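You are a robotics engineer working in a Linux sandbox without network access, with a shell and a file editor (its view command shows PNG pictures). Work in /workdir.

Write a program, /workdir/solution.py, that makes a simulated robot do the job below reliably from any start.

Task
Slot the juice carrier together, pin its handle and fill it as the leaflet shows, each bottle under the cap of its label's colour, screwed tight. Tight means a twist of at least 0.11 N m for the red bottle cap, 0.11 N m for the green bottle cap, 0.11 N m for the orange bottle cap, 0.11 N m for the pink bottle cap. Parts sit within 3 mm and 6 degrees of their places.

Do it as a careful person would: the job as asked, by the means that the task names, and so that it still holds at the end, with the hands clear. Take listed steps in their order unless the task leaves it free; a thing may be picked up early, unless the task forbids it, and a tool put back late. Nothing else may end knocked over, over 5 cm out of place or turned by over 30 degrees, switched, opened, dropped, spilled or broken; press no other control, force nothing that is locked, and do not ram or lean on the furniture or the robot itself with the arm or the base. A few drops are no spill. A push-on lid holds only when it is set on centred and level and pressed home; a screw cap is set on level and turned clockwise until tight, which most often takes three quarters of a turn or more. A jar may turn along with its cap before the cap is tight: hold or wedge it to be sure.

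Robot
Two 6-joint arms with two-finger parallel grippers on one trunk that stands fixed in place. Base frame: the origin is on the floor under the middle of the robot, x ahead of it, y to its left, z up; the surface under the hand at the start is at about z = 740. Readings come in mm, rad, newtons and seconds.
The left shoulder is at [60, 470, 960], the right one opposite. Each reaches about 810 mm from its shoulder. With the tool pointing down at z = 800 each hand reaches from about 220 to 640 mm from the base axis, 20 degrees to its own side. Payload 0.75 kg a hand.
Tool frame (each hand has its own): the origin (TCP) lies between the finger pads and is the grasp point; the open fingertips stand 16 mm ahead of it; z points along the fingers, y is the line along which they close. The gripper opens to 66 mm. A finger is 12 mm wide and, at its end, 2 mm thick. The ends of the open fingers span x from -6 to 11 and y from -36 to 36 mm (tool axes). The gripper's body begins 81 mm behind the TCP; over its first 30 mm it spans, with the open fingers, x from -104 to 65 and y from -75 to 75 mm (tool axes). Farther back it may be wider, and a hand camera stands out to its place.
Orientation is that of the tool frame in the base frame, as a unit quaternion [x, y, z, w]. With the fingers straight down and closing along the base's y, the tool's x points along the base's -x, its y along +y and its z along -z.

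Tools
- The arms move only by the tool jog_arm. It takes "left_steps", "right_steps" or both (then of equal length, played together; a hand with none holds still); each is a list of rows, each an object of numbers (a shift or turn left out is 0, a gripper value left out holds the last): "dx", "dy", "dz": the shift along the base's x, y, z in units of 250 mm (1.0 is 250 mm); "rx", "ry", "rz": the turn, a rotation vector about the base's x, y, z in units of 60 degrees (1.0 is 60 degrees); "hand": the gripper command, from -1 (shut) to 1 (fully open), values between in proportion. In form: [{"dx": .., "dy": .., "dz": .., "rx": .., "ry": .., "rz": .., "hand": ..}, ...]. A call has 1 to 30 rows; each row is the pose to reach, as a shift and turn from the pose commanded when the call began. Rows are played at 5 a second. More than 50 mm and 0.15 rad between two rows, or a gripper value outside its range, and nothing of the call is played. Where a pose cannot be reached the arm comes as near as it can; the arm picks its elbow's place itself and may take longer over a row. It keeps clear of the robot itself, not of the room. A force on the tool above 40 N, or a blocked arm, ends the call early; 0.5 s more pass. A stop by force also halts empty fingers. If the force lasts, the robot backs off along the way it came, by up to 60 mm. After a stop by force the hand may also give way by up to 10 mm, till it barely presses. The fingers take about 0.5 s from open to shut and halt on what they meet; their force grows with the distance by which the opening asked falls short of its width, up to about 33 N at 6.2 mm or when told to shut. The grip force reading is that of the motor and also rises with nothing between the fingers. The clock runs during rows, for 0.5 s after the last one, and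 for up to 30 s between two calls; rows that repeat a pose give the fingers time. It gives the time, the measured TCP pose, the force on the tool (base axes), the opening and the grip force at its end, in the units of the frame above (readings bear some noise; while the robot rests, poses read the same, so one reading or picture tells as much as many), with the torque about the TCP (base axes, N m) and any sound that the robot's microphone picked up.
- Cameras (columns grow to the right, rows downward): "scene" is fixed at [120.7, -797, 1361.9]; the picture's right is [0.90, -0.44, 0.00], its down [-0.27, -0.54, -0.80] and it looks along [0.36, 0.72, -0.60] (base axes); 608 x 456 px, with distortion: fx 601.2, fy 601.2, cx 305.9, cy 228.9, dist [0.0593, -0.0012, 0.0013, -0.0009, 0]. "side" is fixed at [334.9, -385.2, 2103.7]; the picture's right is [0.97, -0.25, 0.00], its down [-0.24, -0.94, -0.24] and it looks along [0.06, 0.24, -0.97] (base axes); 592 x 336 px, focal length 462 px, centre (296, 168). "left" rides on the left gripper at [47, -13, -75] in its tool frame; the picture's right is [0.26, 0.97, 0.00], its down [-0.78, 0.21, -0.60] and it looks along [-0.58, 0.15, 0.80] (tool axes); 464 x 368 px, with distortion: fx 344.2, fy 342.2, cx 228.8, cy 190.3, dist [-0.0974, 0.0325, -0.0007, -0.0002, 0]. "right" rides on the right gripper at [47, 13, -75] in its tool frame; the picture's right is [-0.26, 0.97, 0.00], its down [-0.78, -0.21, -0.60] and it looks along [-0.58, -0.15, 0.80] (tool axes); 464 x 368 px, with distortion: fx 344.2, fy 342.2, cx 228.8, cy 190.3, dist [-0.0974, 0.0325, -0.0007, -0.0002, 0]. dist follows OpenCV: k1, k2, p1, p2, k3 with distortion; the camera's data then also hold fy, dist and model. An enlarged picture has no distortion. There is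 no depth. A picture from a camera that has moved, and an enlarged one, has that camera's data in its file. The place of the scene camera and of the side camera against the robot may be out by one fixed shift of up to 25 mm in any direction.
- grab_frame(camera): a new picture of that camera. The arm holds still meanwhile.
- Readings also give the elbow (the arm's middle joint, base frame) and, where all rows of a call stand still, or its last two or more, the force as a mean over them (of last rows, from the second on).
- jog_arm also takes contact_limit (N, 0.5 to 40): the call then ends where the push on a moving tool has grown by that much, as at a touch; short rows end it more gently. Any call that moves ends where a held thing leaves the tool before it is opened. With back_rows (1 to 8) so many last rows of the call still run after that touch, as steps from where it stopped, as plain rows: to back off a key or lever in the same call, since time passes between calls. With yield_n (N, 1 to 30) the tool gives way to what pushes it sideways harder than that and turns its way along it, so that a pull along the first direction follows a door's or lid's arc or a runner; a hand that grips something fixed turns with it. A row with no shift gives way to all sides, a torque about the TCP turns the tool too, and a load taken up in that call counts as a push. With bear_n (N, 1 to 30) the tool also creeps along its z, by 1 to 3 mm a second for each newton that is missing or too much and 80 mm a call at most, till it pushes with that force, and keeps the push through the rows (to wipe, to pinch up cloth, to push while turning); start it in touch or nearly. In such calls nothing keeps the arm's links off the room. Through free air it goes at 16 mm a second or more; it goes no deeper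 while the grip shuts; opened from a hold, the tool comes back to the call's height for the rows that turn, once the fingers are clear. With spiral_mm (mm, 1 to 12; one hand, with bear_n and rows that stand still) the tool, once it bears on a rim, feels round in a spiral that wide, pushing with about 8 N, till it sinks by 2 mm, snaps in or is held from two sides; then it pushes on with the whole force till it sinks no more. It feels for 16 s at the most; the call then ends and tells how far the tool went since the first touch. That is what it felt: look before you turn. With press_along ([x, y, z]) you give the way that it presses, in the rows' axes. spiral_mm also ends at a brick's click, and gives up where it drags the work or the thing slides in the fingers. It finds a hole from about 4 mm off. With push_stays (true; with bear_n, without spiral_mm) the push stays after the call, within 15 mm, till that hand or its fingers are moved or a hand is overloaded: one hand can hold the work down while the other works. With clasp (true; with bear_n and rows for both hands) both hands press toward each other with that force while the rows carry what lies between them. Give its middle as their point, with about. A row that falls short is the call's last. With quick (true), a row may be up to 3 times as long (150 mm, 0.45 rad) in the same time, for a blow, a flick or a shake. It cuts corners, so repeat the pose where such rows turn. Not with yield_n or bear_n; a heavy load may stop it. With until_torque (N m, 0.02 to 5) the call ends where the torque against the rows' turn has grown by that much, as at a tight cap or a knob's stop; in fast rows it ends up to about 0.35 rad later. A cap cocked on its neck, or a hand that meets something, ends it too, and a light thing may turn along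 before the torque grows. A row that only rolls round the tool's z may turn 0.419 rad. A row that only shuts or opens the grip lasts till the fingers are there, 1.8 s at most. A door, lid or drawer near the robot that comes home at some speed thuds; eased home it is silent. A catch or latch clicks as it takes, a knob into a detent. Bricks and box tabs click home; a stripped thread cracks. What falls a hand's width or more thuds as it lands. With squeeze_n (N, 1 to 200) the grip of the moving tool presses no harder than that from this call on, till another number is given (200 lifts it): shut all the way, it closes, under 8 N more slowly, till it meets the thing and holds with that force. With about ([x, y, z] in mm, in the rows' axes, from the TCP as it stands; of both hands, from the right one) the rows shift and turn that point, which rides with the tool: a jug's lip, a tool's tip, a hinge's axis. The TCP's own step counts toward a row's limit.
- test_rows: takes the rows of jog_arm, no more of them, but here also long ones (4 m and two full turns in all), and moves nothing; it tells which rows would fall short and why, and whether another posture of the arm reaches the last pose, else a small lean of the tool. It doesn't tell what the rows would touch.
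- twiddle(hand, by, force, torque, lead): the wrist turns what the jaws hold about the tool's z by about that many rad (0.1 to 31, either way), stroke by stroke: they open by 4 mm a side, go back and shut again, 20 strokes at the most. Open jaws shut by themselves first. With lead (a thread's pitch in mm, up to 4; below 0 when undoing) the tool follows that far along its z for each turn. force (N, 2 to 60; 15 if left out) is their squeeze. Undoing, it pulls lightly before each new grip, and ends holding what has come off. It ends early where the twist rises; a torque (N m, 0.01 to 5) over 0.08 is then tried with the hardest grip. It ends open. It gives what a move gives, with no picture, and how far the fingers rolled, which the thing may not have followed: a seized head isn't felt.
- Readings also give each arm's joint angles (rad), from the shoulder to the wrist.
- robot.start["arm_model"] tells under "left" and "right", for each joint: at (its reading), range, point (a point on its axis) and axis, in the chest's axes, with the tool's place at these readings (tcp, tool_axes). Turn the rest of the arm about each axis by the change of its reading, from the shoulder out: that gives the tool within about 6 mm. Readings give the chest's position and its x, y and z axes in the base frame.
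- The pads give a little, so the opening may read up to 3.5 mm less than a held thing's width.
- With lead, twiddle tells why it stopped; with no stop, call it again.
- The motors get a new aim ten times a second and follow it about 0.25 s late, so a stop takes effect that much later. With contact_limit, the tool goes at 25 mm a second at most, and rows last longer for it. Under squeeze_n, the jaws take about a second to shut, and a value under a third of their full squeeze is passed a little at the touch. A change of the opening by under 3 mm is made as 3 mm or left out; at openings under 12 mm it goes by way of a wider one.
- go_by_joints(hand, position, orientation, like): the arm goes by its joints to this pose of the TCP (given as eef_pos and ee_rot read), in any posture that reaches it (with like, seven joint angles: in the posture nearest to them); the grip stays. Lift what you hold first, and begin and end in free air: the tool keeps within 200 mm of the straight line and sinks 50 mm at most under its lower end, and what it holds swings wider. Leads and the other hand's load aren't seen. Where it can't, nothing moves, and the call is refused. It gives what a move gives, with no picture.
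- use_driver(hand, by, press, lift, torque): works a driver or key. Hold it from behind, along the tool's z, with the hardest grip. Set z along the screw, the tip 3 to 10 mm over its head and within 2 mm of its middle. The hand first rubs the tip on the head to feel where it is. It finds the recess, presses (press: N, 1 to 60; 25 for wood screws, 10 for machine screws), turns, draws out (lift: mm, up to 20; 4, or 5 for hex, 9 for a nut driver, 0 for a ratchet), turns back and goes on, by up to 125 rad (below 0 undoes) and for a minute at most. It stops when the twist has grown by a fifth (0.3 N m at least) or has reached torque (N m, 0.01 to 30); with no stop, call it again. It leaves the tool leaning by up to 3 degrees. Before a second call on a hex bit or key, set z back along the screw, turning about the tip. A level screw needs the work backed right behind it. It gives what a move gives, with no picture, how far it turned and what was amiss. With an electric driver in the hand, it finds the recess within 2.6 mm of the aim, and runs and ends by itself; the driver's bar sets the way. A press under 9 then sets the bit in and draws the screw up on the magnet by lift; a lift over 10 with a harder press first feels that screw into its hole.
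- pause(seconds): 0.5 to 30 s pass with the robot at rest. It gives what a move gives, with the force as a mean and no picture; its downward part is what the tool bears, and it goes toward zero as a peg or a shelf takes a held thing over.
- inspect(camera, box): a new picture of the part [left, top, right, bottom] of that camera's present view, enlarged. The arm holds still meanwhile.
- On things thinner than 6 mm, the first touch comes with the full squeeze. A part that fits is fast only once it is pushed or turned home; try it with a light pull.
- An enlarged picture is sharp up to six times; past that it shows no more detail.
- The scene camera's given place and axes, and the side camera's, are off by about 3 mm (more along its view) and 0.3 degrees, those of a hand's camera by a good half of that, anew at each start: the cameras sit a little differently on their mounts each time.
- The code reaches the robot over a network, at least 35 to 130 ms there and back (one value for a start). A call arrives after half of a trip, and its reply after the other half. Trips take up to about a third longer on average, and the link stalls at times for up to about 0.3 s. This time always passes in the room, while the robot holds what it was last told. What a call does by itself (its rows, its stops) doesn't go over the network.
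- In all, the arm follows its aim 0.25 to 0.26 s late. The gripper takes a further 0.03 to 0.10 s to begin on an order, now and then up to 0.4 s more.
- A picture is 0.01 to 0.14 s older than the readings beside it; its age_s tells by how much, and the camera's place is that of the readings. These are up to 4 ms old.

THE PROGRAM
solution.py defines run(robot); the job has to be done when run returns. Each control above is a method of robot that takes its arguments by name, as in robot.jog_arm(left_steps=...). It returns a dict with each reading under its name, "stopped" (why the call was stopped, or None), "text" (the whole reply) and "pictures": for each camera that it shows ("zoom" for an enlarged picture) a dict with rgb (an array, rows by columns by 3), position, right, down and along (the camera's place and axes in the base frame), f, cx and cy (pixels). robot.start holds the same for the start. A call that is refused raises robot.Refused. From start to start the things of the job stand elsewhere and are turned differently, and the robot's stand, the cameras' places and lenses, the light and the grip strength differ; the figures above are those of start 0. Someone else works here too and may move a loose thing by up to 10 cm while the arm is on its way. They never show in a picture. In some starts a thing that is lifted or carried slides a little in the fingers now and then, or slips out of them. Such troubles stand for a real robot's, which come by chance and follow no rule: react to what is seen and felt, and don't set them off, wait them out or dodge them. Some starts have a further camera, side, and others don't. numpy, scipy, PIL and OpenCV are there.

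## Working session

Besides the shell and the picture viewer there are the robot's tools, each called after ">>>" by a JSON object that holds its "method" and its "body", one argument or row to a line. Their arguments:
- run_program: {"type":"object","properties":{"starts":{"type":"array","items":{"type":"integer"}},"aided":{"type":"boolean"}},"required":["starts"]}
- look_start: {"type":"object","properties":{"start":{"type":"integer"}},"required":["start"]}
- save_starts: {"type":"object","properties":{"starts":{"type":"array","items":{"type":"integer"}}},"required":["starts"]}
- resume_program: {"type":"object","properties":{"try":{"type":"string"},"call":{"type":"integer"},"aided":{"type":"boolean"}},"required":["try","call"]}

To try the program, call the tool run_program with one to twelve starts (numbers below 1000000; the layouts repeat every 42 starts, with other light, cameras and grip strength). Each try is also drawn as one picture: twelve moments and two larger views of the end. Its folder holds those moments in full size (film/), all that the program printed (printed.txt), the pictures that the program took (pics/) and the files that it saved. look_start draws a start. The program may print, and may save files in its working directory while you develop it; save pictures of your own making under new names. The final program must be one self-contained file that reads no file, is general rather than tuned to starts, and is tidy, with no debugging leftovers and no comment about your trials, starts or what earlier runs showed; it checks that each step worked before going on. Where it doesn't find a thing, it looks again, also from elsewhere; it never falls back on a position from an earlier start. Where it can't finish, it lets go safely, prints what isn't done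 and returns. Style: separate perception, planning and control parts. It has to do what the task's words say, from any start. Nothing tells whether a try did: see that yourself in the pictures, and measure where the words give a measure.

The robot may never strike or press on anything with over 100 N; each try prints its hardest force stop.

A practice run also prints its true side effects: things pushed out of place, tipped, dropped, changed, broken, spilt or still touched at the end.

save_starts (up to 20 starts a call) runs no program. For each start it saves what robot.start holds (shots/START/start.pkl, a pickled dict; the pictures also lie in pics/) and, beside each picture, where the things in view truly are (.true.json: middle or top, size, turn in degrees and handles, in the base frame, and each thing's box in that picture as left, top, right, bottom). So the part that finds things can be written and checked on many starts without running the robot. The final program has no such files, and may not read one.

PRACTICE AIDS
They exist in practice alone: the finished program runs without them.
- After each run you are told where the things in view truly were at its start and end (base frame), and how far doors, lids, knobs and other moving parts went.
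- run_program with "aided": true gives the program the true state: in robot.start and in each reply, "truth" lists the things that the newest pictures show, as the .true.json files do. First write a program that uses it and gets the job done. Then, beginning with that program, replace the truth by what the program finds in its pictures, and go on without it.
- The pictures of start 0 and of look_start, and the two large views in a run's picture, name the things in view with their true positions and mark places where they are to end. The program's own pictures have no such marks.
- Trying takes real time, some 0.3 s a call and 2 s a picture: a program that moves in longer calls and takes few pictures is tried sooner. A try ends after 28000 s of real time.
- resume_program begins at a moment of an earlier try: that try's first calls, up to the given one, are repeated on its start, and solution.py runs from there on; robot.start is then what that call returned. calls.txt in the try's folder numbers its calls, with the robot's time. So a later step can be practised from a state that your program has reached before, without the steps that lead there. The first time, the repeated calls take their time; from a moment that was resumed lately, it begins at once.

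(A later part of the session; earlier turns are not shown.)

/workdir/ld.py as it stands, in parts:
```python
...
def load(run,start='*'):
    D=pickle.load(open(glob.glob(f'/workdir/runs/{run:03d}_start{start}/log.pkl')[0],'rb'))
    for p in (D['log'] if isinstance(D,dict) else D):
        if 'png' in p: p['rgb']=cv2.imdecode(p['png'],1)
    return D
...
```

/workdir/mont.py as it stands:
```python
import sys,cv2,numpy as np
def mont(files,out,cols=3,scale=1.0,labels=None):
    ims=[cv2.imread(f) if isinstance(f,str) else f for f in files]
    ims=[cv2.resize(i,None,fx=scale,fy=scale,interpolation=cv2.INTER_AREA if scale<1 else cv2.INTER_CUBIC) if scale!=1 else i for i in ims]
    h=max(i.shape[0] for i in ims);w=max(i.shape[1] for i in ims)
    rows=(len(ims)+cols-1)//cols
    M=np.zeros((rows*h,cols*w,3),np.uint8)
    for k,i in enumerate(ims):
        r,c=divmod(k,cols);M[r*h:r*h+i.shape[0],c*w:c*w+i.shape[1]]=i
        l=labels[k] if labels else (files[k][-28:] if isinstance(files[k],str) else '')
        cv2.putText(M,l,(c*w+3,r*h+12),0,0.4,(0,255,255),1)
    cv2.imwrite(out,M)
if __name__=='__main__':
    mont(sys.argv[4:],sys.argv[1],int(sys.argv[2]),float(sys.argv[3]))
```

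```bash
cd /workdir; cat src/f_control.py src/g_skills.py
```

```text
from e_plan import *
# ======================================================================== control


class Trouble(Exception):
    """A step did not work out."""


class Link:
    """The robot and its latest readings."""

    def __init__(self, robot):
        self.robot, self.readings = robot, robot.start

    def call(self, name, **arguments):
        self.readings = getattr(self.robot, name)(**arguments)
        return self.readings

    def picture(self, camera, box=None):
        if box is None:
            return self.robot.grab_frame(camera=camera)['pictures'][camera]
        return self.robot.inspect(camera=camera, box=box)['pictures']['zoom']


class Arm:
    """Moves one arm.  Each joint's command leads its target by what sag and friction take away."""

    SAG = np.array([0, 2.6, 2.2, 11, 8, 0]) * 1e-3              # rad per N m of weight
    PLAY = np.array([1.5, 0, 0, 2.5, 3, 3]) * 1e-3              # rad lost to friction
    PLAY_GAIN = np.array([0, 1.8, 1.7, 2, 2, 0]) * 1e-3         # and more of it per N m of weight
    SOFTNESS = np.array([4, 5.8, 5.8, 24, 13, 40]) * 1e-3       # rad per N m of load
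    FINEST = np.array([.6, .7, .8, 1.5, 1.5, 3]) * 1e-3         # smaller moves are left out

    def __init__(self, link, side, calibration):
        self.link, self.side, self.calibration = link, side, calibration
        self.learnt, self.heading, self.bias = np.zeros((2, 6)), np.zeros(6), np.zeros(6)
        self.target = self.aim = self.rest = self.q
        self.sent = NOMINAL[side].tool(self.aim)
        self.in_step = False                # whether the robot's own aim is known exactly
        self.held, self.in_hand = None, None

    @property
    def chain(self):
        return self.calibration.chains[self.side]

    @property
    def q(self):
        return NOMINAL[self.side].joints_read(self.link.readings, self.side)

    @property
    def T(self):
        return self.chain.tool(self.q)

    @property
    def width(self):
        return self.link.readings[self.side + '_gripper_width']

    def lead(self, q):
        weight = self.chain.weight(q)
        learnt = self.learnt.mean(0) + self.heading * (self.learnt[1] - self.learnt[0]) / 2
        return self.bias - self.SAG * weight + self.heading * (self.PLAY + self.PLAY_GAIN * np.abs(weight)) + learnt

    def jump(self, q):
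        """Goes through free air by the robot's own planning, after which its aim is known."""
        self.heading, self.bias = np.zeros(6), np.zeros(6)
        self.target, self.aim = q, q + self.lead(q)
        T = NOMINAL[self.side].tool(self.aim)
        self.link.call('go_by_joints', hand=self.side, position=T[:3, 3].tolist(),
                       orientation=Rotation.from_matrix(T[:3, :3]).as_quat().tolist(), like=np.insert(q, 2, 0).tolist())
        self.sent, self.in_step = T, True

    def send(self, poses, opening=None, **options):
        """Plays commanded poses; returns why the robot stopped, if it did."""
        path = []
        for A, B in zip([self.sent] + poses, poses):
            count = int(max(gap(A, B) / 48, np.linalg.norm(untwist(inv(A) @ B)[3:]) / .145)) + 1
            path += [between(A, B, (k + 1) / count) for k in range(count)]
        hand = {} if opening is None else {'hand': float(np.clip(opening / 33 - 1, -1, 1))}
        for first in range(0, len(path), 30):
            rows = [np.r_[(T[:3, 3] - self.sent[:3, 3]) / 250, rotvec(T[:3, :3] @ self.sent[:3, :3].T) / (60 * DEG)]
                    for T in path[first:first + 30]]
            rows = [dict(zip(('dx', 'dy', 'dz', 'rx', 'ry', 'rz'), row.tolist()), **hand) for row in rows]
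            reply = self.link.call('jog_arm', **{self.side + '_steps': rows}, **options)
            self.sent = path[first + len(rows) - 1]
            if reply['stopped']:
                self.target = self.aim = self.q
                self.sent, self.in_step = NOMINAL[self.side].tool(self.aim), False
                self.heading, self.bias = np.zeros(6), .85 * self.SAG * self.chain.weight(self.aim)
                return reply['stopped']
        return None

    def follow(self, joints, free=True, push=None, **options):
        """Goes through joint angles.  In free air the arm learns from where it ends; in touch it may push."""
        if not np.isfinite(joints).all():
            raise Trouble('a pose is out of reach')
        start = at = self.q if free else self.target
        poses = []
        for q in joints:
            moves = np.abs(q - at) > self.FINEST
            at, self.heading = np.where(moves, q, at), np.where(moves, np.sign(q - at), self.heading)
            self.aim = np.where(moves, q + self.lead(q), self.aim)
            load = 0 if push is None else self.chain.jacobian(q)[:3].T @ push / 1000
            poses.append(NOMINAL[self.side].tool(self.aim + self.SOFTNESS * load))
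        self.target = at
        stopped = self.send(poses, **options)
        if free and not stopped:
            q = self.q
            miss = self.aim - q - self.lead(q)
            share = np.where((q - start) * self.heading > .0015, .7, miss * self.heading > 0)
            self.learnt[(self.heading > 0).astype(int), np.arange(6)] += share * miss
            self.learnt = self.learnt.clip(-.02, .02)
        return stopped

    def travel(self, corners, step):
        """Goes along straight lines in joint space and slows down towards the end."""
        line = [self.q]
        for q in corners:
            line += list(joint_line(self.chain, line[-1], q, step))
        ending = [line[-1] + share * (line[-2] - line[-1]) for share in (.45, .15, 0, 0)]
        return self.follow(line[1:-1] + ending)

    def glide(self, T, step=10.0, free=True, **options):
        """Goes along a straight line to a tool pose."""
        start = self.T if free else self.chain.tool(self.target)
        count = int(max(gap(start, T), 200 * np.linalg.norm(untwist(inv(start) @ T)[3:])) / step) + 1
        poses = np.array([between(start, T, min(k / count, 1)) for k in range(1, count + 2)])
        return self.follow(self.chain.solve(poses), free, **options)

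    def settle(self, T, tolerance=.7, tries=3):
        for _ in range(tries):
            if gap(self.T, T) < tolerance and np.linalg.norm(untwist(inv(T) @ self.T)[3:]) < .5 * DEG:
                break
            self.glide(T)

    def grip(self, opening, squeeze=200):
        return self.send([self.sent] * 3, opening, squeeze_n=squeeze)


class Eyes:
    """Takes pictures and works out where their cameras were and what of the robot they show."""

    def __init__(self, link, arms, calibration):
        self.link, self.arms, self.calibration = link, arms, calibration
        self.wide = {camera: View(picture, camera) for camera, picture in link.readings['pictures'].items()
                     if camera in ('scene', 'side')}
        self.fixed = list(self.wide)

    def posture(self):
        return {side: (arm.q, arm.width) for side, arm in self.arms.items()}

    def place(self, view):
        view.T = self.calibration.camera_pose(view.camera, view.given, view.joints)
        view.doubt = spread(0, 0) if view.camera in SIDES else spread(1.2, .05)
        view.blockers = []
        for side, (q, width) in view.posture.items():
            chain = self.calibration.chains[side]
            if side == view.camera:
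                view.blockers += [finger.moved(chain.tool(q)).grown(1) for finger in fingers(width)]
            else:
                view.blockers += [hull.grown(1.5) for hull in arm_solids(chain, q, width)]
        return view

    def snap(self, camera, box=None):
        view = View(self.link.picture(camera, box), camera, self.arms[camera].q if camera in SIDES else None)
        view.posture = self.posture()
        if camera in self.fixed:
            if box is None:
                self.wide[camera] = view
            view.white = self.wide[camera].balance()
        return self.place(view)

    def overview(self):
        return [self.snap(camera) for camera in self.fixed]

    def close_ups(self, points, others=(), margin=12.0):
        """Enlarged pictures of points, from each fixed camera that sees a fair part of them."""
        views = []
        for camera, wide in self.wide.items():
            wide.posture = self.posture()
            if self.place(wide).sees(points, others).mean() > .15:
                pixels = wide.pixels(points)
                low, high = pixels.min(0), pixels.max(0)
                half = (high - low) / 2 + margin * wide.scale(points.mean(0))
                half = wide.size * np.clip((half / wide.size).max(), 1 / 12, .5)
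                middle = np.clip((low + high) / 2, half, wide.size - half)
                views.append(self.snap(camera, [int(v) for v in np.r_[middle - half, middle + half]]))
        return views
from f_control import *
# ======================================================================== skills

IN_HAND_DOUBT = {'cross': spread([2, .4, 2], [1.2, 2.5, .7]), 'side': spread([2, .4, 2], [1.2, 2.5, .7]),
                 'handle': spread([2, .4, 2], [1, 2, .7]), 'pin': spread([1.5, .4, 1.5], [1, 4, 1]),
                 'bottle': spread([1.5, .4, 2], [1.2, 3, 0]), 'cap': spread([1.5, .4, 1.5], [2, 3, 0])}


def levelled(thing, T):
    """The pose of a thing that stands upright on what it stood on before."""
    return flat(*T[:2, 3], yaw_of(T), thing.T[2, 3])


class Worker:
    """Both arms and the cameras at work on a scene."""

    def __init__(self, robot):
        self.link, self.calibration = Link(robot), Calibration()
        self.arms = {side: Arm(self.link, side, self.calibration) for side in SIDES}
        self.eyes = Eyes(self.link, self.arms, self.calibration)
        self.scene = None
        self.busy = None            # the arm that is over the table

    @property
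    def chains(self):
        return self.calibration.chains

    def obstacles(self, arm):
        if self.scene:
            return self.scene.solids([arm.held])
        leaflet = SHAPES['leaflet'].hulls[0].corners * [1, 3, 1]
        return [block((150, 900), (-700, 700), (TABLE, TABLE + 145), 50), Hull.round(apply(flat(575, 0), leaflet), 50)]

    # -------------------------------------------------------------------- travel

    def go(self, arm, q):
        """Takes an arm to joint angles by a clear way, once the other one is at rest."""
        if self.busy not in (None, arm):
            self.retire()
        parts = gripper(arm.width) + ([h.moved(arm.in_hand) for h in arm.held.shape.hulls] if arm.held else [])
        corners = np.isfinite(q).all() and plan_route(arm.chain, arm.q, q, parts, self.obstacles(arm), arm.rest)
        if corners is None or corners is False:
            raise Trouble('there is no clear way for the hand')
        self.busy = arm
        stopped = corners and arm.travel(corners, 28 if arm.held else 42)
        if stopped:
            raise Trouble(f'the {arm.side} arm was stopped on its way: {stopped}')

    def retire(self):
        """Folds the arm that is over the table back to its rest."""
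        if self.busy:
            arm = self.busy
            self.go(arm, arm.rest)
            self.busy = None
            if not arm.in_step:
                arm.jump(arm.rest)

    def draw_back(self, arm, distance=APPROACH):
        """Pulls the empty hand back along its fingers, as far as the arm's reach allows."""
        start = arm.chain.tool(arm.target)
        for back, up in ((distance, 0), (distance * .7, 0), (distance * .3, distance * .5), (0, distance * .6)):
            T = shift(Z * up) @ start @ shift(0, 0, -back)
            if np.isfinite(arm.chain.solve(T)).all():
                arm.glide(between(start, T, .3), 4, free=False)
                arm.glide(T, 12, free=False)
                return

    # -------------------------------------------------------------------- looking closely

    def views_of(self, arm, points, but=()):
        return [self.eyes.snap(arm.side)] + self.eyes.close_ups(points, self.scene.solids(but))

    def sight(self, arm, thing):
        """Looks at a thing from where the hand is; gives its pose as this arm sees it, or None."""
        others = self.scene.solids([thing])
        views = self.views_of(arm, apply(thing.T, np.vstack([h.points for h in thing.shape.hulls])[::5]), [thing])
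        T = seek(views, thing.shape, thing.T, [steps(4.5, 1.5), steps(4.5, 1.5), 0, 0, 0, 0], others)
        leans = .3 if thing.loose or thing is self.scene.carrier else 1.2
        fit = Fit(thing.shape, T, spread([3, 3, 1.2], [leans, .3, 0 if thing.kind in ROUND else 2]))
        align(views, [fit], others, 3)
        colour = 1
        if thing.loose:
            place = np.array([np.r_[fit.T[:2, 3], 0]])
            colour = votes(views, place, template(thing.kind, thing.colour), others, True, .01)[0]
        dump(self, f'sight {thing}', views, [fit], [thing.T], colour=colour)  #dbg
        return fit.T if fit.match > .5 and colour > .3 else None

    def sight_load(self, arm, host, goal):
        """Looks at the held thing and the host that it is to go into; gives the host's pose as this arm sees it."""
        thing = arm.held
        T = arm.T @ arm.in_hand
        points = np.vstack([apply(P, np.vstack([h.points for h in thing.shape.hulls])[::5]) for P in (T, goal)])
        views = self.views_of(arm, points, [thing, host])
        fits = [Fit(thing.shape, T, IN_HAND_DOUBT[thing.kind])]
        if host:
            fits.append(Fit(host.shape, host.T, spread([2.5, 2.5, 1.2], [.3, .3, 0 if host.kind in ROUND else 1.2])))
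        before = [fit.T for fit in fits]  #dbg
        align(views, fits, self.scene.solids([thing, host]), 4)
        dump(self, f'load {thing}', views, fits, before)  #dbg
        if fits[0].match < .4:
            raise Trouble(f'the {thing} is not where it was in the hand')
        arm.in_hand = inv(arm.T) @ fits[0].T
        if host and fits[1].match < .4:
            raise Trouble(f'the {host} is not where it was')
        return fits[-1].T

    # -------------------------------------------------------------------- taking and putting

    def close_in(self, arm, T, width):
        """Brings the fingers down their own axis to a pose and shuts them on something that wide."""
        for back in (28, 16, 8, 3, 0):
            there = T @ shift(0, 0, -back)
            arm.glide(there, 6 if back > 10 else 3)
            if (there[:3, 3] - arm.T[:3, 3]) @ T[:3, 2] > 5:
                arm.glide(T @ shift(0, 0, -APPROACH), free=False)
                raise Trouble('the fingers met something on their way in')
        arm.settle(T, .9, 2)
        note('close_in miss', untwist(inv(T) @ arm.T))  #dbg

    def take(self, thing, plan):
        """Picks a thing up; False if it is no longer where it was."""
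        arm = self.arms[plan.side]

        def tool(lean):
            return thing.T @ plan.likeness @ leaning(lean) @ plan.grip

        arm.grip(plan.opening)
        self.go(arm, arm.chain.solve(tool(plan.lean) @ shift(0, 0, -APPROACH)))
        seen = self.sight(arm, thing)
        if seen is None:
            return False
        thing.T = seen
        self.close_in(arm, tool(plan.lean), THICKNESS[thing.kind])
        if plan.lean:
            arm.glide(tool(plan.lean / 4), 5, opening=10)
        arm.grip(0)
        note('width', arm.width)  #dbg
        if abs(arm.width - THICKNESS[thing.kind] + 1) > 3.5:
            arm.grip(plan.opening)
            self.draw_back(arm)
            raise Trouble(f'the fingers missed the {thing}')
        thing.T = thing.T @ plan.likeness
        planned = inv(plan.grip)
        off = untwist(inv(planned) @ inv(arm.T) @ thing.T)
        arm.held, arm.in_hand = thing, planned @ twist(off * [1, 0, 1, 0, 1, 0])
        start = arm.chain.tool(arm.target)
        arm.glide(shift(Z * 12) @ start, 3, free=False)
        arm.glide(shift(Z * 25) @ start, 7)
        return True

    def advance(self, arm, way, mouth, stop):
        """Moves the held thing along its way till it is there or held up; gives the distance that is left."""
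        outward = unit(way(1)[:3, 3] - way(0)[:3, 3])

        def left():
            return (arm.T[:3, 3] - way(0)[:3, 3]) @ outward

        distance = left()
        while distance > stop and left() - distance < 4:
            distance = max(distance - (3 if distance > mouth - 6 else 5), stop)
            arm.glide(way(distance), 2, free=distance > mouth + 1)
            note('   adv', distance, left(), untwist(inv(way(left())) @ arm.T), arm.link.readings[arm.side + '_ft_force'])  #dbg
        return left()

    def press(self, arm, direction, force):
        """Pushes with a force that grows and eases off again; gives how far the tool went."""
        start = arm.T[:3, 3]
        for share in (.35, .7, 1):
            arm.follow([arm.target] * 2, False, direction * force * share)
            note('   press', force * share, (arm.T[:3, 3] - start) @ direction, arm.T[:3, 3] - start, arm.link.readings[arm.side + '_ft_force'])  #dbg
        arm.follow([arm.target] * 2, False)
        return (arm.T[:3, 3] - start) @ direction

    def put(self, plan, berth, host):
        """Sets the held thing into its berth, which rides with a host or else is on the table."""
        arm = self.arms[plan.side]
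        thing = arm.held
        place = inv(host.T) @ plan.goal if host else None
        goal = plan.goal

        def way(distance):
            return goal @ berth.offset(distance) @ plan.turn @ inv(arm.in_hand)

        self.go(arm, arm.chain.solve(way(berth.distances[-1])))
        for attempt in range(4):
            for distance in (berth.distances[-1], berth.mouth + 6)[min(attempt, 1):2 if host else 1]:
                arm.glide(way(distance), 5)
                seen = self.sight_load(arm, host, goal)
                goal = seen @ place if host else goal
                if host:
                    host.T = levelled(host, seen)
            arm.glide(way(berth.mouth + 5), 4)
            left = self.advance(arm, way, berth.mouth, plan.short)
            if left < plan.short + 4.5:
                break
            arm.glide(way(berth.mouth + 8), 4, free=False)
        else:
            raise Trouble(f'the {thing} does not go in')
        outward = unit(way(1)[:3, 3] - way(0)[:3, 3])
        if not plan.short:
            self.press(arm, -outward, 3 if thing.kind in ROUND or not host else 15)
        if berth.finish is not None:
            arm.glide(goal @ berth.finish @ plan.turn @ inv(arm.in_hand), 6, free=False)
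        arm.grip(THICKNESS[thing.kind] + 6)
        thing.T, arm.held = goal @ plan.turn, None
        self.draw_back(arm)

    def seating(self, arm, thing, place):
        """Looks how a thing sits in the carrier; gives its twist from its place, or None if it is not there."""
        carrier = self.scene.carrier
        views = self.views_of(arm, apply(thing.T, np.vstack([h.points for h in thing.shape.hulls])[::5]), [thing])
        others = self.scene.solids([thing, carrier])
        base = Fit(carrier.shape, carrier.T, spread([2.5, 2.5, 1.2], [.3, .3, 1.2]))
        align(views, [base], others + thing.hulls(), 4)
        ways = {'pin': [steps(9, 1.5) - 7.5, 0, 0, 0, 0, 0], 'bottle': [steps(4, 2), steps(4, 2), 0, 0, 0, 0]}
        axes = ways.get(thing.kind, [0, 0, steps(10, 2) + 8, 0, steps(.09, .03), 0])
        T = seek(views, thing.shape, base.T @ inv(carrier.T) @ thing.T, axes, others + [h.moved(base.T) for h in carrier.shape.hulls])
        fit = Fit(thing.shape, T, spread(2, [8, 2, 2] if thing.kind == 'pin' else [2, 2, 2 * (thing.kind != 'bottle')]))
        align(views, [fit, base], others, 2.5)
        dump(self, f'seat {thing}', views, [fit, base], [thing.T, carrier.T])  #dbg
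        off = untwist(inv(inv(carrier.T) @ thing.T) @ inv(base.T) @ fit.T)
        if base.match > .4:
            self.scene.move_carrier(levelled(carrier, base.T))
        thing.T = carrier.T @ inv(base.T) @ fit.T
        return off if fit.match > .4 else None

    # -------------------------------------------------------------------- dragging

    def drag(self, plan, pinned):
        """Slides the carrier over the table."""
        arm, carrier = self.arms[plan.side], self.scene.carrier
        opening = 20 if pinned else 38
        arm.grip(opening)
        self.go(arm, arm.chain.solve(carrier.T @ plan.grip @ shift(0, 0, -APPROACH)))
        seen = self.sight(arm, carrier)
        if seen is None:
            return False
        self.close_in(arm, seen @ plan.grip, 0)
        arm.grip(0)
        note('width', arm.width)  #dbg
        hold = inv(levelled(carrier, seen)) @ arm.T
        stopped = arm.follow(arm.chain.solve(np.concatenate([plan.sites[1:], plan.sites[-1:]]) @ hold), False)
        note('drag', stopped, untwist(inv(plan.sites[-1] @ hold) @ arm.T))  #dbg
        self.scene.move_carrier(levelled(carrier, arm.T @ inv(hold)))
        arm.grip(opening)
        self.draw_back(arm)
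        seen = self.sight(arm, carrier)
        if seen is not None:
            self.scene.move_carrier(levelled(carrier, seen))
        return seen is not None
```

```bash
cd /workdir; cat src/h_job.py src/z_dev.py exp/x1.py show.py dbg.py; cat runs/015_start0/printed.txt | tail -40
```

```text
from g_skills import *
# ======================================================================== the job

SURVEY = {'left': [(470, 330, .1, .25, 430), (590, 120, .45, .35, 450), (420, 20, .75, .2, 430), (270, 150, .9, 0, 400)],
          'right': [(400, 430, 0, .2, 430), (610, 320, .2, .35, 450), (560, 100, .5, .3, 450), (390, 60, .8, .15, 430),
                    (270, 220, .8, 0, 400)]}
LOOSE = [('bottle', colour) for colour in CELLS] + [('cap', colour) for colour in CELLS] + [('pin', None)] * 2


class Job(Worker):
    """The steps of the leaflet, each one checked."""

    def steps(self):
        """What is to be done, in order: (description, method, arguments)."""
        boards = zip(['cross'] * 3 + ['side'] * 2 + ['handle'], CROSS_PLACES + SIDE_PLACES + [HANDLE_PLACE])
        return ([('finding the things', self.survey), ('bringing the floor within reach', self.prepare_building)]
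                + [(f'slotting in {kind} board {k + 1}', self.fit_board, kind, place) for k, (kind, place) in enumerate(boards)]
                + [(f'pin {k + 1}', self.fit_pin, place) for k, place in enumerate(PIN_PLACES)])

    # -------------------------------------------------------------------- getting to know the scene

    def sight_floor(self, view):
        """Adds what a view shows of the bare floor to the calibration; tells whether it showed."""
        shape, T = SHAPES['floor'], flat(*self.calibration.places[-1])
        for rough in (False, True)[self.calibration.count(view.camera) < 3:]:
            if rough:
                T = find_floor([view], around(T, 110), yaw_of(T) + steps(.25, .08))
                if T is None:
                    return False
                T = seek([view], shape, T, [steps(24, 4), steps(24, 4), 0, 0, 0, steps(.16, .04)])
            T = seek([view], shape, T, [steps(7.5, 1.5), steps(7.5, 1.5), steps(4, 4), 0, 0, steps(.03, .015)])
            fit = Fit(shape, T, spread(10, 3))
            view.doubt = spread(0, 0)
            align([view], [fit], reach=4)
            if fit.match > .5:
                self.calibration.add(view, fit)
                misses = self.calibration.solve()
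                note('calib', view.camera, rough, fit.match, misses[-1], self.calibration.places[-1])  #dbg
                return True
        dump(self, 'nofloor', [view], [fit], [T])  #dbg
        return False

    def tour(self, arm, postures):
        """Pictures from the hand's camera at each of the postures, the nearest one first."""
        postures = [q for q in postures if np.isfinite(q).all()]
        while postures:
            self.go(arm, postures.pop(np.argmin([np.abs(q - arm.q).max() for q in postures])))
            yield self.eyes.snap(arm.side)

    def survey_postures(self, arm):
        s = SIDES[arm.side]
        return [arm.chain.solve(arm.chain.looking_at(np.array([x, -s * y, TABLE + 10]), azimuth * s, tilt, distance))
                for x, y, azimuth, tilt, distance in SURVEY[arm.side]]

    def survey(self):
        """Calibrates arms and cameras on the carrier's floor and finds all things."""
        eyes = [view.given[:3, 3] for view in self.eyes.wide.values()]
        for arm in self.arms.values():
            arm.rest = plan_rest(arm.chain, eyes)
            arm.jump(arm.rest)
        views = self.eyes.overview()
        for arm in self.arms.values():
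            views += self.tour(arm, self.survey_postures(arm))
        floor = find_floor(views)
        if floor is None:
            raise Trouble('the floor of the carrier is not to be seen')
        self.calibration.places = [np.r_[floor[:2, 3], yaw_of(floor)]]
        closer = []
        for arm in reversed(self.arms.values()):
            for view in self.tour(arm, plan_calibration(arm.chain, np.r_[floor[:2, 3], TABLE + DECK], 8)):
                self.sight_floor(view)
                closer.append(view)
            if self.calibration.count(arm.side) < 4:
                raise Trouble(f'the {arm.side} hand could not be calibrated')
        self.retire()
        floor = flat(*self.calibration.places[-1])
        for view in self.eyes.close_ups(apply(floor, SHAPES['floor'].corners), margin=35):
            self.sight_floor(view)
        self.eyes.wide = {camera: view for camera, view in self.eyes.wide.items() if self.calibration.count(camera)}
        views = [self.eyes.place(view) for view in views if self.calibration.count(view.camera)]
        self.scene = self.take_stock(views, [self.eyes.place(view) for view in closer])

    def take_stock(self, views, closer):
        things = [Thing('floor', flat(*self.calibration.places[-1]))]
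        rack = find_rack(views + closer, solids(things))
        if not rack:
            raise Trouble('the rack of boards is not to be seen')
        things += rack
        things += filter(None, [find_leaflet(views, solids(things))])
        views = views + closer
        for kind, colour in LOOSE:
            thing, sure = find_loose(views, kind, colour, solids(things))
            note('found', thing, sure, thing and thing.T[:2, 3])  #dbg
            if sure < .3:
                raise Trouble(f'a {kind} is not to be seen')
            things.append(thing)
        label = label_side(views, things[0].T, solids(things))
        note('label', label)  #dbg
        if label < 0:
            things[0].T = things[0].T @ spin(Z * np.pi)
        front, left = find_table(views, things)
        things += find_strangers(views, things) + [Thing('stand', flat(0, 0))]
        dump(self, 'stock', views[:2], [Fit(t.shape, t.T, spread(0, 0)) for t in things], [])  #dbg
        return Scene(things, front, left)

    def relocate(self, thing):
        """Looks for a thing that is not where it was."""
        raise Trouble(f'the {thing} has gone')

    # -------------------------------------------------------------------- moving things

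    def park(self, thing, takers=tuple(SIDES), keep_out=(), grip=None, depth=0):
        """Sets a loose thing aside, where one of the takers can fetch it."""
        berth = plan_parking(self.scene, self.chains, thing, takers, keep_out, grip)
        if not berth:
            raise Trouble(f'there is no room to set the {thing} down')
        self.transfer(thing, lambda: berth, None, keep_out, depth + 1)

    def transfer(self, thing, berth_of, host, keep_out=(), depth=0):
        """Takes a thing to its berth, clearing the way or changing hands where that is needed; gives the arm."""
        for _ in range(6):
            berth = berth_of()
            plan = plan_transfer(self.scene, self.chains, thing, berth)
            note('plan', thing, plan and (plan.side, plan.cost, lean_of(plan.grip @ DOWN) / DEG, plan.opening, plan.short, plan.blockers))  #dbg
            if plan is None:
                if not thing.loose or depth:
                    break
                self.park(thing, takers_of(self.scene, self.chains, thing, berth), grip=berth.grips and berth.grips[0][0])
            elif plan.blockers and depth < 2:
                self.park(plan.blockers[0], keep_out=list(keep_out) + [h.moved(plan.goal) for h in thing.shape.hulls], depth=depth)
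            elif self.take(thing, plan):
                self.put(plan, berth, host)
                return self.arms[plan.side]
            else:
                self.relocate(thing)
        raise Trouble(f'no way was found to move the {thing}')

    def move_carrier(self, now, later, pinned):
        """Slides the carrier to where the coming steps are within reach, with room round it."""
        scene, margin = self.scene, 25 if pinned else 45
        ranking = rank_sites(scene, self.chains, now, later, margin)
        for site, cost in ranking[:12]:
            note('site', site[:2, 3], yaw_of(site) / DEG, cost, 'from', scene.carrier.T[:2, 3], yaw_of(scene.carrier.T) / DEG)  #dbg
            for _ in range(10):
                if gap(site, scene.carrier.T) < 7 and abs(yaw_of(inv(site) @ scene.carrier.T)) < 5 * DEG:
                    return
                plan = plan_drag(scene, self.chains, site, pinned, margin)
                note('drag plan', plan and (plan.side, plan.cost, len(plan.sites), plan.blockers))  #dbg
                if plan is None:
                    break
                if plan.blockers:
                    swept = [hull.moved(T) for T in [*plan.sites[::3], site] for hull in footprint(12)]
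                    self.park(plan.blockers[0], self.fetchers(plan.blockers[0]), swept)
                elif not self.drag(plan, pinned):
                    self.relocate(scene.carrier)
        raise Trouble('the carrier cannot be brought within reach')

    def fetchers(self, thing):
        return tuple(SIDES)

    # -------------------------------------------------------------------- the steps of the leaflet

    def cell_jobs(self):
        return [cell_options(self.chains, place, [t for t in self.scene.things if t.colour == colour])
                for colour, place in CELLS.items()]

    def prepare_building(self):
        scene = Scene([t for t in self.scene.things if not t.loose], self.scene.front, self.scene.left)
        boards, jobs = [t for t in scene.things if t.kind in ('cross', 'side', 'handle')], []
        for board, place in zip(boards, CROSS_PLACES + SIDE_PLACES + [HANDLE_PLACE]):
            jobs.append(board_options(scene, self.chains, board, place))
            scene.things.remove(board)
        self.move_carrier(jobs + [pin_options(place) for place in PIN_PLACES], self.cell_jobs(), False)

    def fit_part(self, part, place):
        carrier = self.scene.carrier
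        arm = self.transfer(part, lambda: berth_for(part.kind, carrier.T, place), carrier)
        off = self.seating(arm, part, place)
        note('SEATED', part, off)  #dbg
        self.scene.build_in(part, place)

    def fit_board(self, kind, place):
        self.fit_part(next(t for t in self.scene.things if t.kind == kind), place)

    def fit_pin(self, place):
        berth = berth_for('pin', self.scene.carrier.T, place)
        pins = [t for t in self.scene.things if t.kind == 'pin']
        plans = [plan_transfer(self.scene, self.chains, pin, berth) for pin in pins]
        self.fit_part(pins[np.argmin([plan.cost if plan else np.inf for plan in plans])], place)


def run(robot):
    job = Job(robot)
    for description, step, *arguments in job.steps():
        step(*arguments)
from h_job import *
import pickle,sys,types,time,io,base64,zlib,traceback
np.set_printoptions(precision=1,suppress=True,linewidth=250)
DEV={'n':0,'k':0,'t':0,'truth':{}}
def fmt(a):
    if isinstance(a,np.ndarray) and a.shape==(6,): return '[%.1f %.1f %.1f | %.1f %.1f %.1f]'%(*a[:3],*(a[3:]/DEG))
    if isinstance(a,(float,np.floating)): return '%.2f'%a
    if isinstance(a,tuple): return '('+' '.join(map(fmt,a))+')'
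    return str(a)
def note(*a): print(*map(fmt,a),flush=True)
def dump(job,tag,views,fits,before,**kw):
    DEV['k']+=1;ims=[]
    note('#%d c%d'%(DEV['k'],DEV['n']),tag,'+'.join(v.camera for v in views),*[x for f,b in zip(fits,before) for x in ('m%.2f/%d'%(f.match,f.count),untwist(inv(b)@f.T),'sd',np.sqrt(np.diag(f.covariance))[:3])],*[x for k,v in kw.items() for x in (k,v)])
    for v in views:
        im=np.ascontiguousarray(v.rgb[:,:,::-1]);im=cv2.resize(im,None,fx=640/im.shape[1],fy=640/im.shape[1],interpolation=cv2.INTER_CUBIC);k=640/v.rgb.shape[1];im=(255*(im/255)**.75).astype(np.uint8)
        for i,f in enumerate(fits):
            m=v.marks(f.shape,f.T,[h.moved(g.T) for g in fits if g is not f for h in g.shape.hulls])
            for u in v.pixels(apply(f.T,m[:,:3])): cv2.circle(im,tuple(np.round((u+.5)*k-.5).astype(int).tolist()),1,[(0,255,0),(255,255,0),(255,0,255)][i%3],-1)
        ims.append(np.pad(im,((0,max(0,510-len(im))),(0,0),(0,0)))[:510])
    cv2.imwrite('d%03d.jpg'%DEV['k'],np.hstack(ims),[1,88])
class Spy:
    def __init__(s,r): s.r=r;s.start=r.start;s.Refused=r.Refused
    def __getattr__(s,name):
        def call(**kw):
            DEV['n']+=1;r=getattr(s.r,name)(**kw);DEV['t']=r.get('time_s',DEV['t'])
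            if name not in('grab_frame','inspect'):
                extra=[l for l in r['text'].split('\n') if l and not l.startswith(('left_','right_','chest','time_s','left joints','right joints','stops so'))]
                if extra or r['stopped']: print('   !c%d'%DEV['n'],name,r['stopped'],extra)
            for t in r.get('truth') or []: DEV['truth'][t['name']]=t
            return r
        return call
class Pk(pickle.Pickler):
    def persistent_id(s,o):
        if isinstance(o,type) and globals().get(o.__name__) is o: return ('g',o.__name__)
        if isinstance(o,Spy): return ('r',)
        for k,v in SHAPES.items():
            if o is v: return ('s',k)
    def reducer_override(s,o):
        if type(o).__name__ in('View',):
            d=dict(o.__dict__,_directions=None,_hsv=None,_colours={},image=None,blockers=[]);return object.__new__,(type(o),),d
        return NotImplemented
class Un(pickle.Unpickler):
    def persistent_load(s,p): return globals()[p[1]] if p[0]=='g' else SHAPES[p[1]] if p[0]=='s' else DEV['spy']
def save(job,k):
    r=job.link.readings;job.link.readings={a:b for a,b in r.items() if a not in('pictures','arm_model')}
    f=io.BytesIO();Pk(f).dump((job,k,DEV['n'],DEV['k']));open('ck%02d.bin'%k,'wb').write(zlib.compress(f.getvalue()));job.link.readings=r
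def restore(b,spy=None):
    DEV['spy']=spy;return Un(io.BytesIO(zlib.decompress(b))).load()
def run(robot):
    spy=Spy(robot);first=0
    if CHECKPOINT: job,first,DEV['n'],DEV['k']=restore(base64.b64decode(CHECKPOINT),spy)
    else: job=Job(spy)
    t0=time.time()
    if 'experiment' in globals(): return experiment(job)
    for k,(description,step,*arguments) in enumerate(job.steps()):
        if k<first: continue
        if k>=LAST: break
        if k>first: save(job,k)
        print('== step',k,description,'call',DEV['n'],'t',DEV['t'],'real %.0f'%(time.time()-t0),flush=True)
        try: step(*arguments)
        except Exception: traceback.print_exc(file=sys.stdout);save(job,99);break
    else: k+=1
    save(job,k if k==LAST or k==len(job.steps()) else 98);print('== end call',DEV['n'],'t',DEV['t'],'real %.0f'%(time.time()-t0))
def experiment(job):
    sc=job.scene;c=sc.carrier;sc.move_carrier(flat(369,-98,-71*DEG));arm=job.arms['right']
    def tool(w,up,far=0): return c.T@shift(84,11.4+far-w/2,PIN_Z)@pointing(np.pi,20*DEG)@shift(-PAD,0,-up-TIP)
    arm.grip(66);job.go(arm,arm.chain.solve(tool(66,0,2)@shift(0,0,-45)))
    T=job.sight(arm,c);c.T=T
    job.close_in(arm,tool(66,-2,2),0)
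    pts=apply(c.T,[[84,-55,20],[84,20,45],[70,-20,30],[98,-20,30]])
    for f in (2,4,8,15,30):
        arm.glide(tool(58,-2),3,free=False,opening=46,squeeze_n=f);arm.send([arm.sent]*6,46,squeeze_n=f)
        note('squeeze',f,arm.width,job.link.readings['right_gripper_force']);dump(job,'sq',job.views_of(arm,pts,[c]),[],[])
        if arm.width<48: break
    arm.grip(56);T=job.sight(arm,c)
    arm.glide(tool(56,4.5,3),3)
    for f in (2,4,8,15,30):
        arm.glide(tool(44,4.5),3,free=False,opening=0,squeeze_n=f);arm.send([arm.sent]*6,0,squeeze_n=f)
        note('squeeze',f,arm.width,job.link.readings['right_gripper_force']);dump(job,'sq',job.views_of(arm,pts,[c]),[],[])
    arm.grip(50);job.draw_back(arm);job.sight(arm,c)
import sys,glob,cv2,numpy as np
d=glob.glob('/workdir/runs/%03d_*start%s'%(int(sys.argv[1]),sys.argv[2]))[0]
ims=[cv2.imread(f'{d}/d{int(k):03d}.jpg') for k in sys.argv[3:]];w=max(i.shape[1] for i in ims)
im=np.vstack([np.pad(i,((0,0),(0,w-i.shape[1]),(0,0))) for i in ims]);k=min(1,1500/w,1500/len(im))
cv2.imwrite('/workdir/v/a.png',cv2.resize(im,None,fx=k,fy=k,interpolation=cv2.INTER_AREA))
from ld import *
from c_vision import *
def mkview(p,cal):
    h=p['cam'];v=View(p,h);v.p=p;v.joints=NOMINAL[h].solve(v.given@inv(NOMINAL[h].mount)) if h in SIDES else None;repose(v,cal);return v
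def repose(v,cal):
    h=v.camera;v.T=cal.camera_pose(h,v.given,v.joints)
    if h in SIDES: v.blockers=[f.moved(v.T@inv(cal.chains[h].mount)).grown(1.5) for f in fingers(v.p['r'][h+'_gripper_width'])]
def draw(v,items,k=2,im=None,col=(0,255,0),others=(),gamma=1):
    if im is None: im=cv2.resize(np.ascontiguousarray(v.rgb[:,:,::-1]),None,fx=k,fy=k,interpolation=cv2.INTER_CUBIC);im=(255*(im/255)**gamma).astype(np.uint8)
    for sh,T in items:
        m=v.marks(sh,T,others)
        for u in v.pixels(apply(T,m[:,:3])): cv2.circle(im,tuple(np.round((u+.5)*k-.5).astype(int)),0 if k<2 else 1,col,-1)
    return im
def truths(D):
    out=[]
    for t in list(D['truth'])+[t for p in D['log'] for t in p['reply'].get('truth',[])]:
        if not any(o['name']==t['name'] and o['centre']==t['centre'] for o in out): out.append(t)
    return out
def tpose(t): return flat(*t['centre'][:2],t['yaw']*DEG,t['foot_top_z'][0])
def scene12(s):
    D=load(12,s);cal=pickle.load(open('cal12.pkl','rb'))[s];tr=truths(D);F=[t for t in tr if 'floor' in t['name']][0]
    A=flat(*cal.places[0])@inv(tpose(F));A=shift(flat(*cal.places[0])[:3,3]-tpose(F)[:3,3])
    for t in tr: t['T']=A@tpose(t)
    return [mkview(p,cal) for p in D['log']],tr,cal
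#39 c467 sight floor right+scene+side m0.92/2752 [-1.3 0.0 0.4 | 0.1 -0.2 0.1] sd [0.1 0.1 0.1] colour 1
close_in miss [0.0 0.7 0.1 | -0.1 0.0 -0.1]
squeeze 2 58.50 2.60
#40 c478 sq right+scene
squeeze 4 46.70 3.10
#41 c482 sq right+scene
#42 c486 sight floor right+scene+side m0.87/2217 [1.4 -0.7 -0.2 | -0.1 0.1 -1.7] sd [0.1 0.1 0.1] colour 1
squeeze 2 42.60 4.50
#43 c491 sq right+scene
squeeze 4 42.60 3.50
#44 c495 sq right+scene
squeeze 8 42.60 6.20
#45 c499 sq right+scene
squeeze 15 42.20 16.00
#46 c503 sq right+scene
squeeze 30 42.20 32.20
#47 c507 sq right+scene
#48 c513 sight floor right+scene+side m0.92/2748 [0.4 -0.9 -0.4 | 0.0 0.2 -0.5] sd [0.1 0.1 0.1] colour 1
```

```bash
cd /workdir; python show.py 15 0 41 47 48
```

```text
(no output)
```

View /workdir/v/a.png

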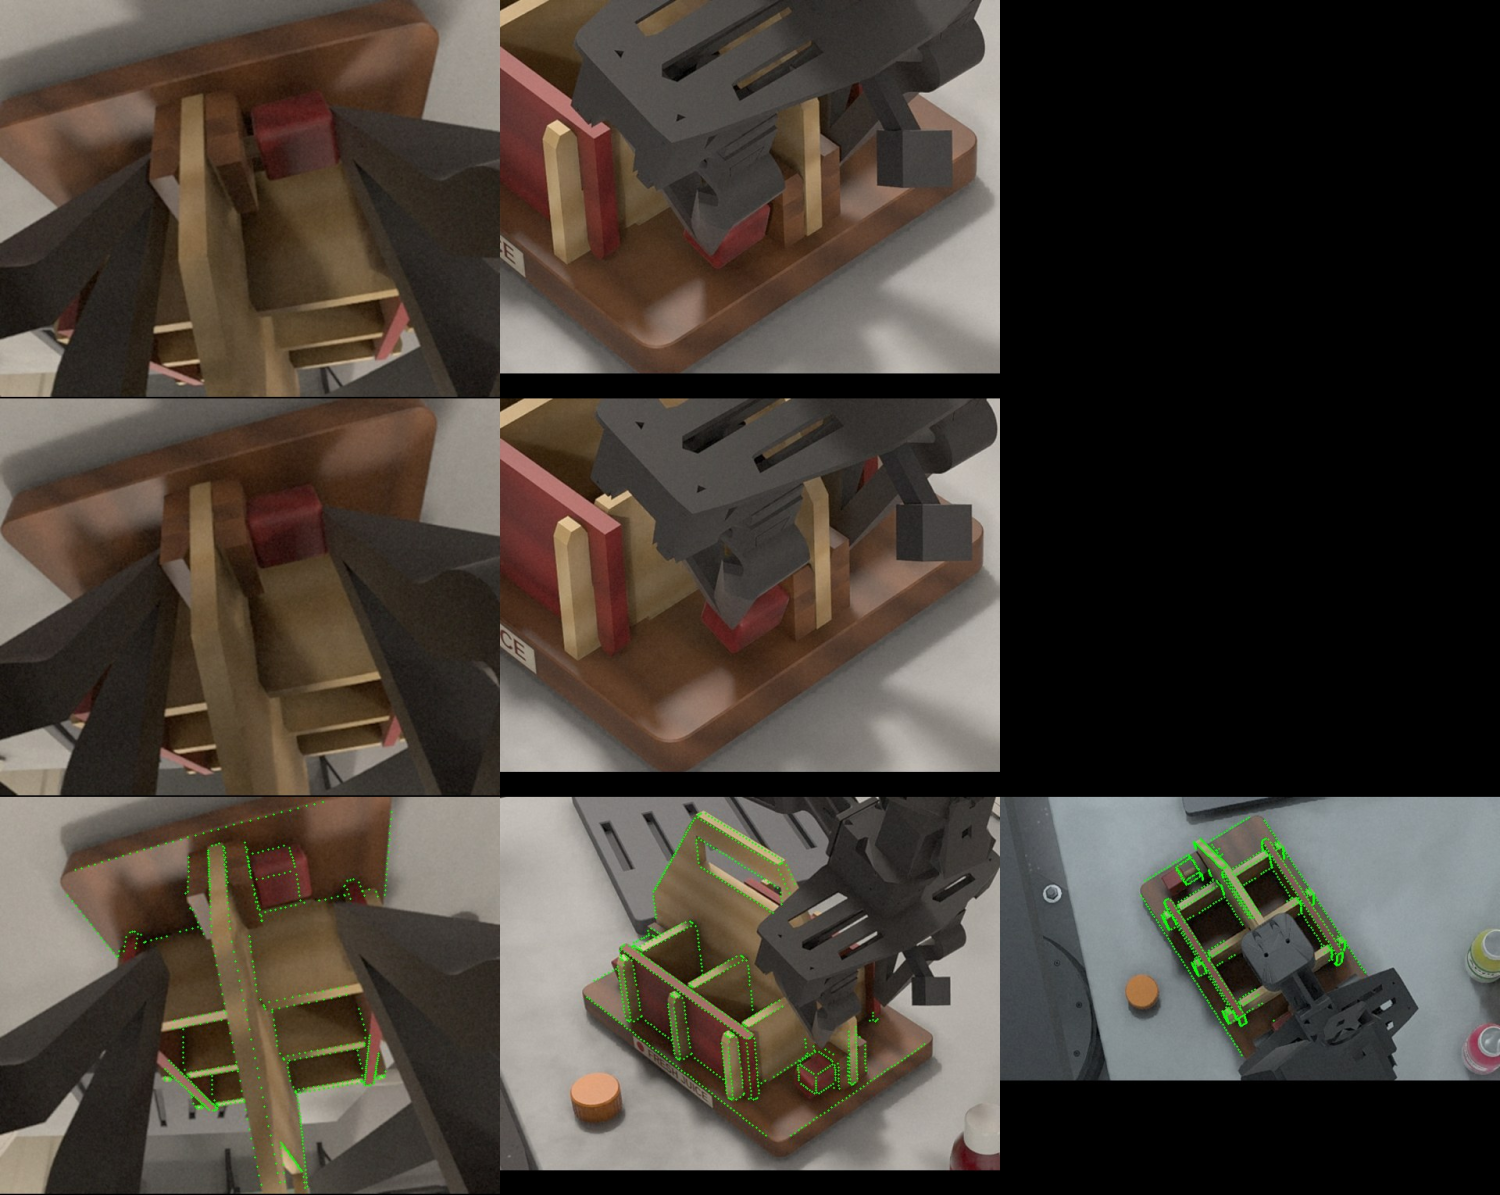

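```bash
cd /workdir; python -c "
import json,glob
for s in (0,1,11):
  for f in sorted(glob.glob(f'shots/{s}/pics/*scene*.true.json')):
    d=json.load(open(f))
    d=d if isinstance(d,list) else d.get('things',d)
    for t in d:
        if s==0 or 'pin' in t['name']: print(s,t)
"; cat ld.py; ls runs/015_start0 runs/015_start0/pics | head -60; ls start0/pics
```

```text
0 {'name': 'carrier floor', 'centre': [427.0, -112.0, 762.0], 'size': [204.0, 136.0, 44.0], 'yaw': -86.0, 'tilt': 0, 'foot_top_z': [740.0, 784.0], 'box': [219, 215, 351, 320]}
0 {'name': 'cross board', 'centre': [348.0, 137.0, 775.0], 'size': [126.0, 6.0, 58.0], 'yaw': -93.0, 'tilt': 0, 'foot_top_z': [745.0, 804.0], 'box': [174, 158, 198, 215]}
0 {'name': 'cross board', 'centre': [382.0, 135.0, 775.0], 'size': [126.0, 6.0, 58.0], 'yaw': -93.0, 'tilt': 0, 'foot_top_z': [745.0, 804.0], 'box': [192, 154, 217, 210]}
0 {'name': 'cross board', 'centre': [416.0, 134.0, 775.0], 'size': [126.0, 6.0, 58.0], 'yaw': -93.0, 'tilt': 0, 'foot_top_z': [745.0, 804.0], 'box': [209, 151, 235, 206]}
0 {'name': 'side board', 'centre': [450.0, 132.0, 770.0], 'size': [126.0, 6.0, 50.0], 'yaw': -93.0, 'tilt': 0, 'foot_top_z': [745.0, 795.0], 'box': [226, 151, 253, 203]}
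0 {'name': 'side board', 'centre': [484.0, 130.0, 770.0], 'size': [126.0, 6.0, 50.0], 'yaw': -93.0, 'tilt': 0, 'foot_top_z': [745.0, 795.0], 'box': [245, 148, 270, 198]}
0 {'name': 'handle board', 'centre': [518.0, 129.0, 814.0], 'size': [192.0, 6.0, 138.0], 'yaw': -93.0, 'tilt': 0, 'foot_top_z': [745.0, 883.0], 'box': [263, 150, 294, 204]}
0 {'name': 'locking pin', 'centre': [284.0, 150.0, 748.0], 'size': [16.0, 47.0, 16.0], 'yaw': 75.0, 'tilt': 0, 'foot_top_z': [740.0, 756.0], 'box': [138, 198, 165, 210]}
0 {'name': 'locking pin', 'centre': [274.0, 37.0, 748.0], 'size': [16.0, 47.0, 16.0], 'yaw': 81.0, 'tilt': 0, 'foot_top_z': [740.0, 756.0], 'box': [150, 231, 179, 246]}
0 {'name': 'pomegranate juice bottle', 'centre': [376.0, -278.0, 788.0], 'size': [38.0, 38.0, 96.0], 'yaw': -139.0, 'tilt': 0, 'foot_top_z': [740.0, 835.0], 'box': [285, 292, 314, 358]}
0 {'name': 'apple juice bottle', 'centre': [569.0, -172.0, 788.0], 'size': [38.0, 38.0, 96.0], 'yaw': -121.0, 'tilt': 0, 'foot_top_z': [740.0, 835.0], 'box': [365, 213, 393, 271]}
0 {'name': 'orange juice bottle', 'centre': [645.0, -298.0, 788.0], 'size': [38.0, 38.0, 96.0], 'yaw': 25.0, 'tilt': 0, 'foot_top_z': [740.0, 835.0], 'box': [451, 244, 484, 306]}
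0 {'name': 'raspberry juice bottle', 'centre': [543.0, -253.0, 788.0], 'size': [38.0, 38.0, 96.0], 'yaw': -7.0, 'tilt': 0, 'foot_top_z': [740.0, 835.0], 'box': [378, 247, 408, 308]}
0 {'name': 'red bottle cap', 'centre': [309.0, -254.0, 747.0], 'size': [30.0, 30.0, 15.0], 'yaw': 153.0, 'tilt': 0, 'foot_top_z': [740.0, 755.0], 'box': [236, 338, 258, 362]}
0 {'name': 'green bottle cap', 'centre': [612.0, -416.0, 747.0], 'size': [30.0, 30.0, 15.0], 'yaw': 26.0, 'tilt': 0, 'foot_top_z': [740.0, 755.0], 'box': [489, 344, 515, 368]}
0 {'name': 'orange bottle cap', 'centre': [253.0, -120.0, 747.0], 'size': [30.0, 30.0, 15.0], 'yaw': 63.0, 'tilt': 0, 'foot_top_z': [740.0, 755.0], 'box': [167, 292, 189, 313]}
1 {'name': 'locking pin', 'centre': [357.0, 299.0, 748.0], 'size': [16.0, 47.0, 16.0], 'yaw': -111.0, 'tilt': 0, 'foot_top_z': [740.0, 756.0], 'box': [327, 389, 352, 415]}
1 {'name': 'locking pin', 'centre': [309.0, 201.0, 748.0], 'size': [16.0, 47.0, 16.0], 'yaw': 138.0, 'tilt': 0, 'foot_top_z': [740.0, 756.0], 'box': [371, 355, 399, 372]}
11 {'name': 'locking pin', 'centre': [262.0, -114.0, 748.0], 'size': [16.0, 47.0, 16.0], 'yaw': -131.0, 'tilt': 0, 'foot_top_z': [740.0, 756.0], 'box': [264, 187, 278, 194]}
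11 {'name': 'locking pin', 'centre': [232.0, 134.0, 748.0], 'size': [16.0, 47.0, 16.0], 'yaw': -92.0, 'tilt': 0, 'foot_top_z': [740.0, 756.0], 'box': [340, 241, 359, 256]}
import pickle,sys,cv2,glob,numpy as np
sys.path[:0]=['/workdir/src']
from mont import mont
def load(run,start='*'):
    D=pickle.load(open(glob.glob(f'/workdir/runs/{run:03d}_start{start}/log.pkl')[0],'rb'))
    for p in (D['log'] if isinstance(D,dict) else D):
        if 'png' in p: p['rgb']=cv2.imdecode(p['png'],1)
    return D
def bgr(p): return np.ascontiguousarray(p['rgb'][:,:,::-1])
S12=[0,1,4,8,11,14,17,21,24,27,28,31]
np.set_printoptions(precision=1,suppress=True,linewidth=200)
runs/015_start0:
calls.txt
d039.jpg
d040.jpg
d041.jpg
d042.jpg
d043.jpg
d044.jpg
d045.jpg
d046.jpg
d047.jpg
d048.jpg
film
film.png
pics
printed.txt
solution.py

runs/015_start0/pics:
507_zoom.json
507_zoom.png
510_right.json
510_right.png
511_zoom.json
511_zoom.png
512_zoom.json
512_zoom.png
522_right.json
522_right.png
523_zoom.json
523_zoom.png
526_right.json
526_right.png
527_zoom.json
527_zoom.png
529_right.json
529_right.png
530_zoom.json
530_zoom.png
531_zoom.json
531_zoom.png
536_right.json
536_right.png
537_zoom.json
537_zoom.png
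540_right.json
540_right.png
541_zoom.json
541_zoom.png
544_right.json
544_right.png
545_zoom.json
545_zoom.png
548_right.json
548_right.png
549_zoom.json
549_zoom.png
552_right.json
552_right.png
553_zoom.json
000_left.json
000_left.png
000_right.json
000_right.png
000_scene.json
000_scene.png
000_side.json
000_side.png
```

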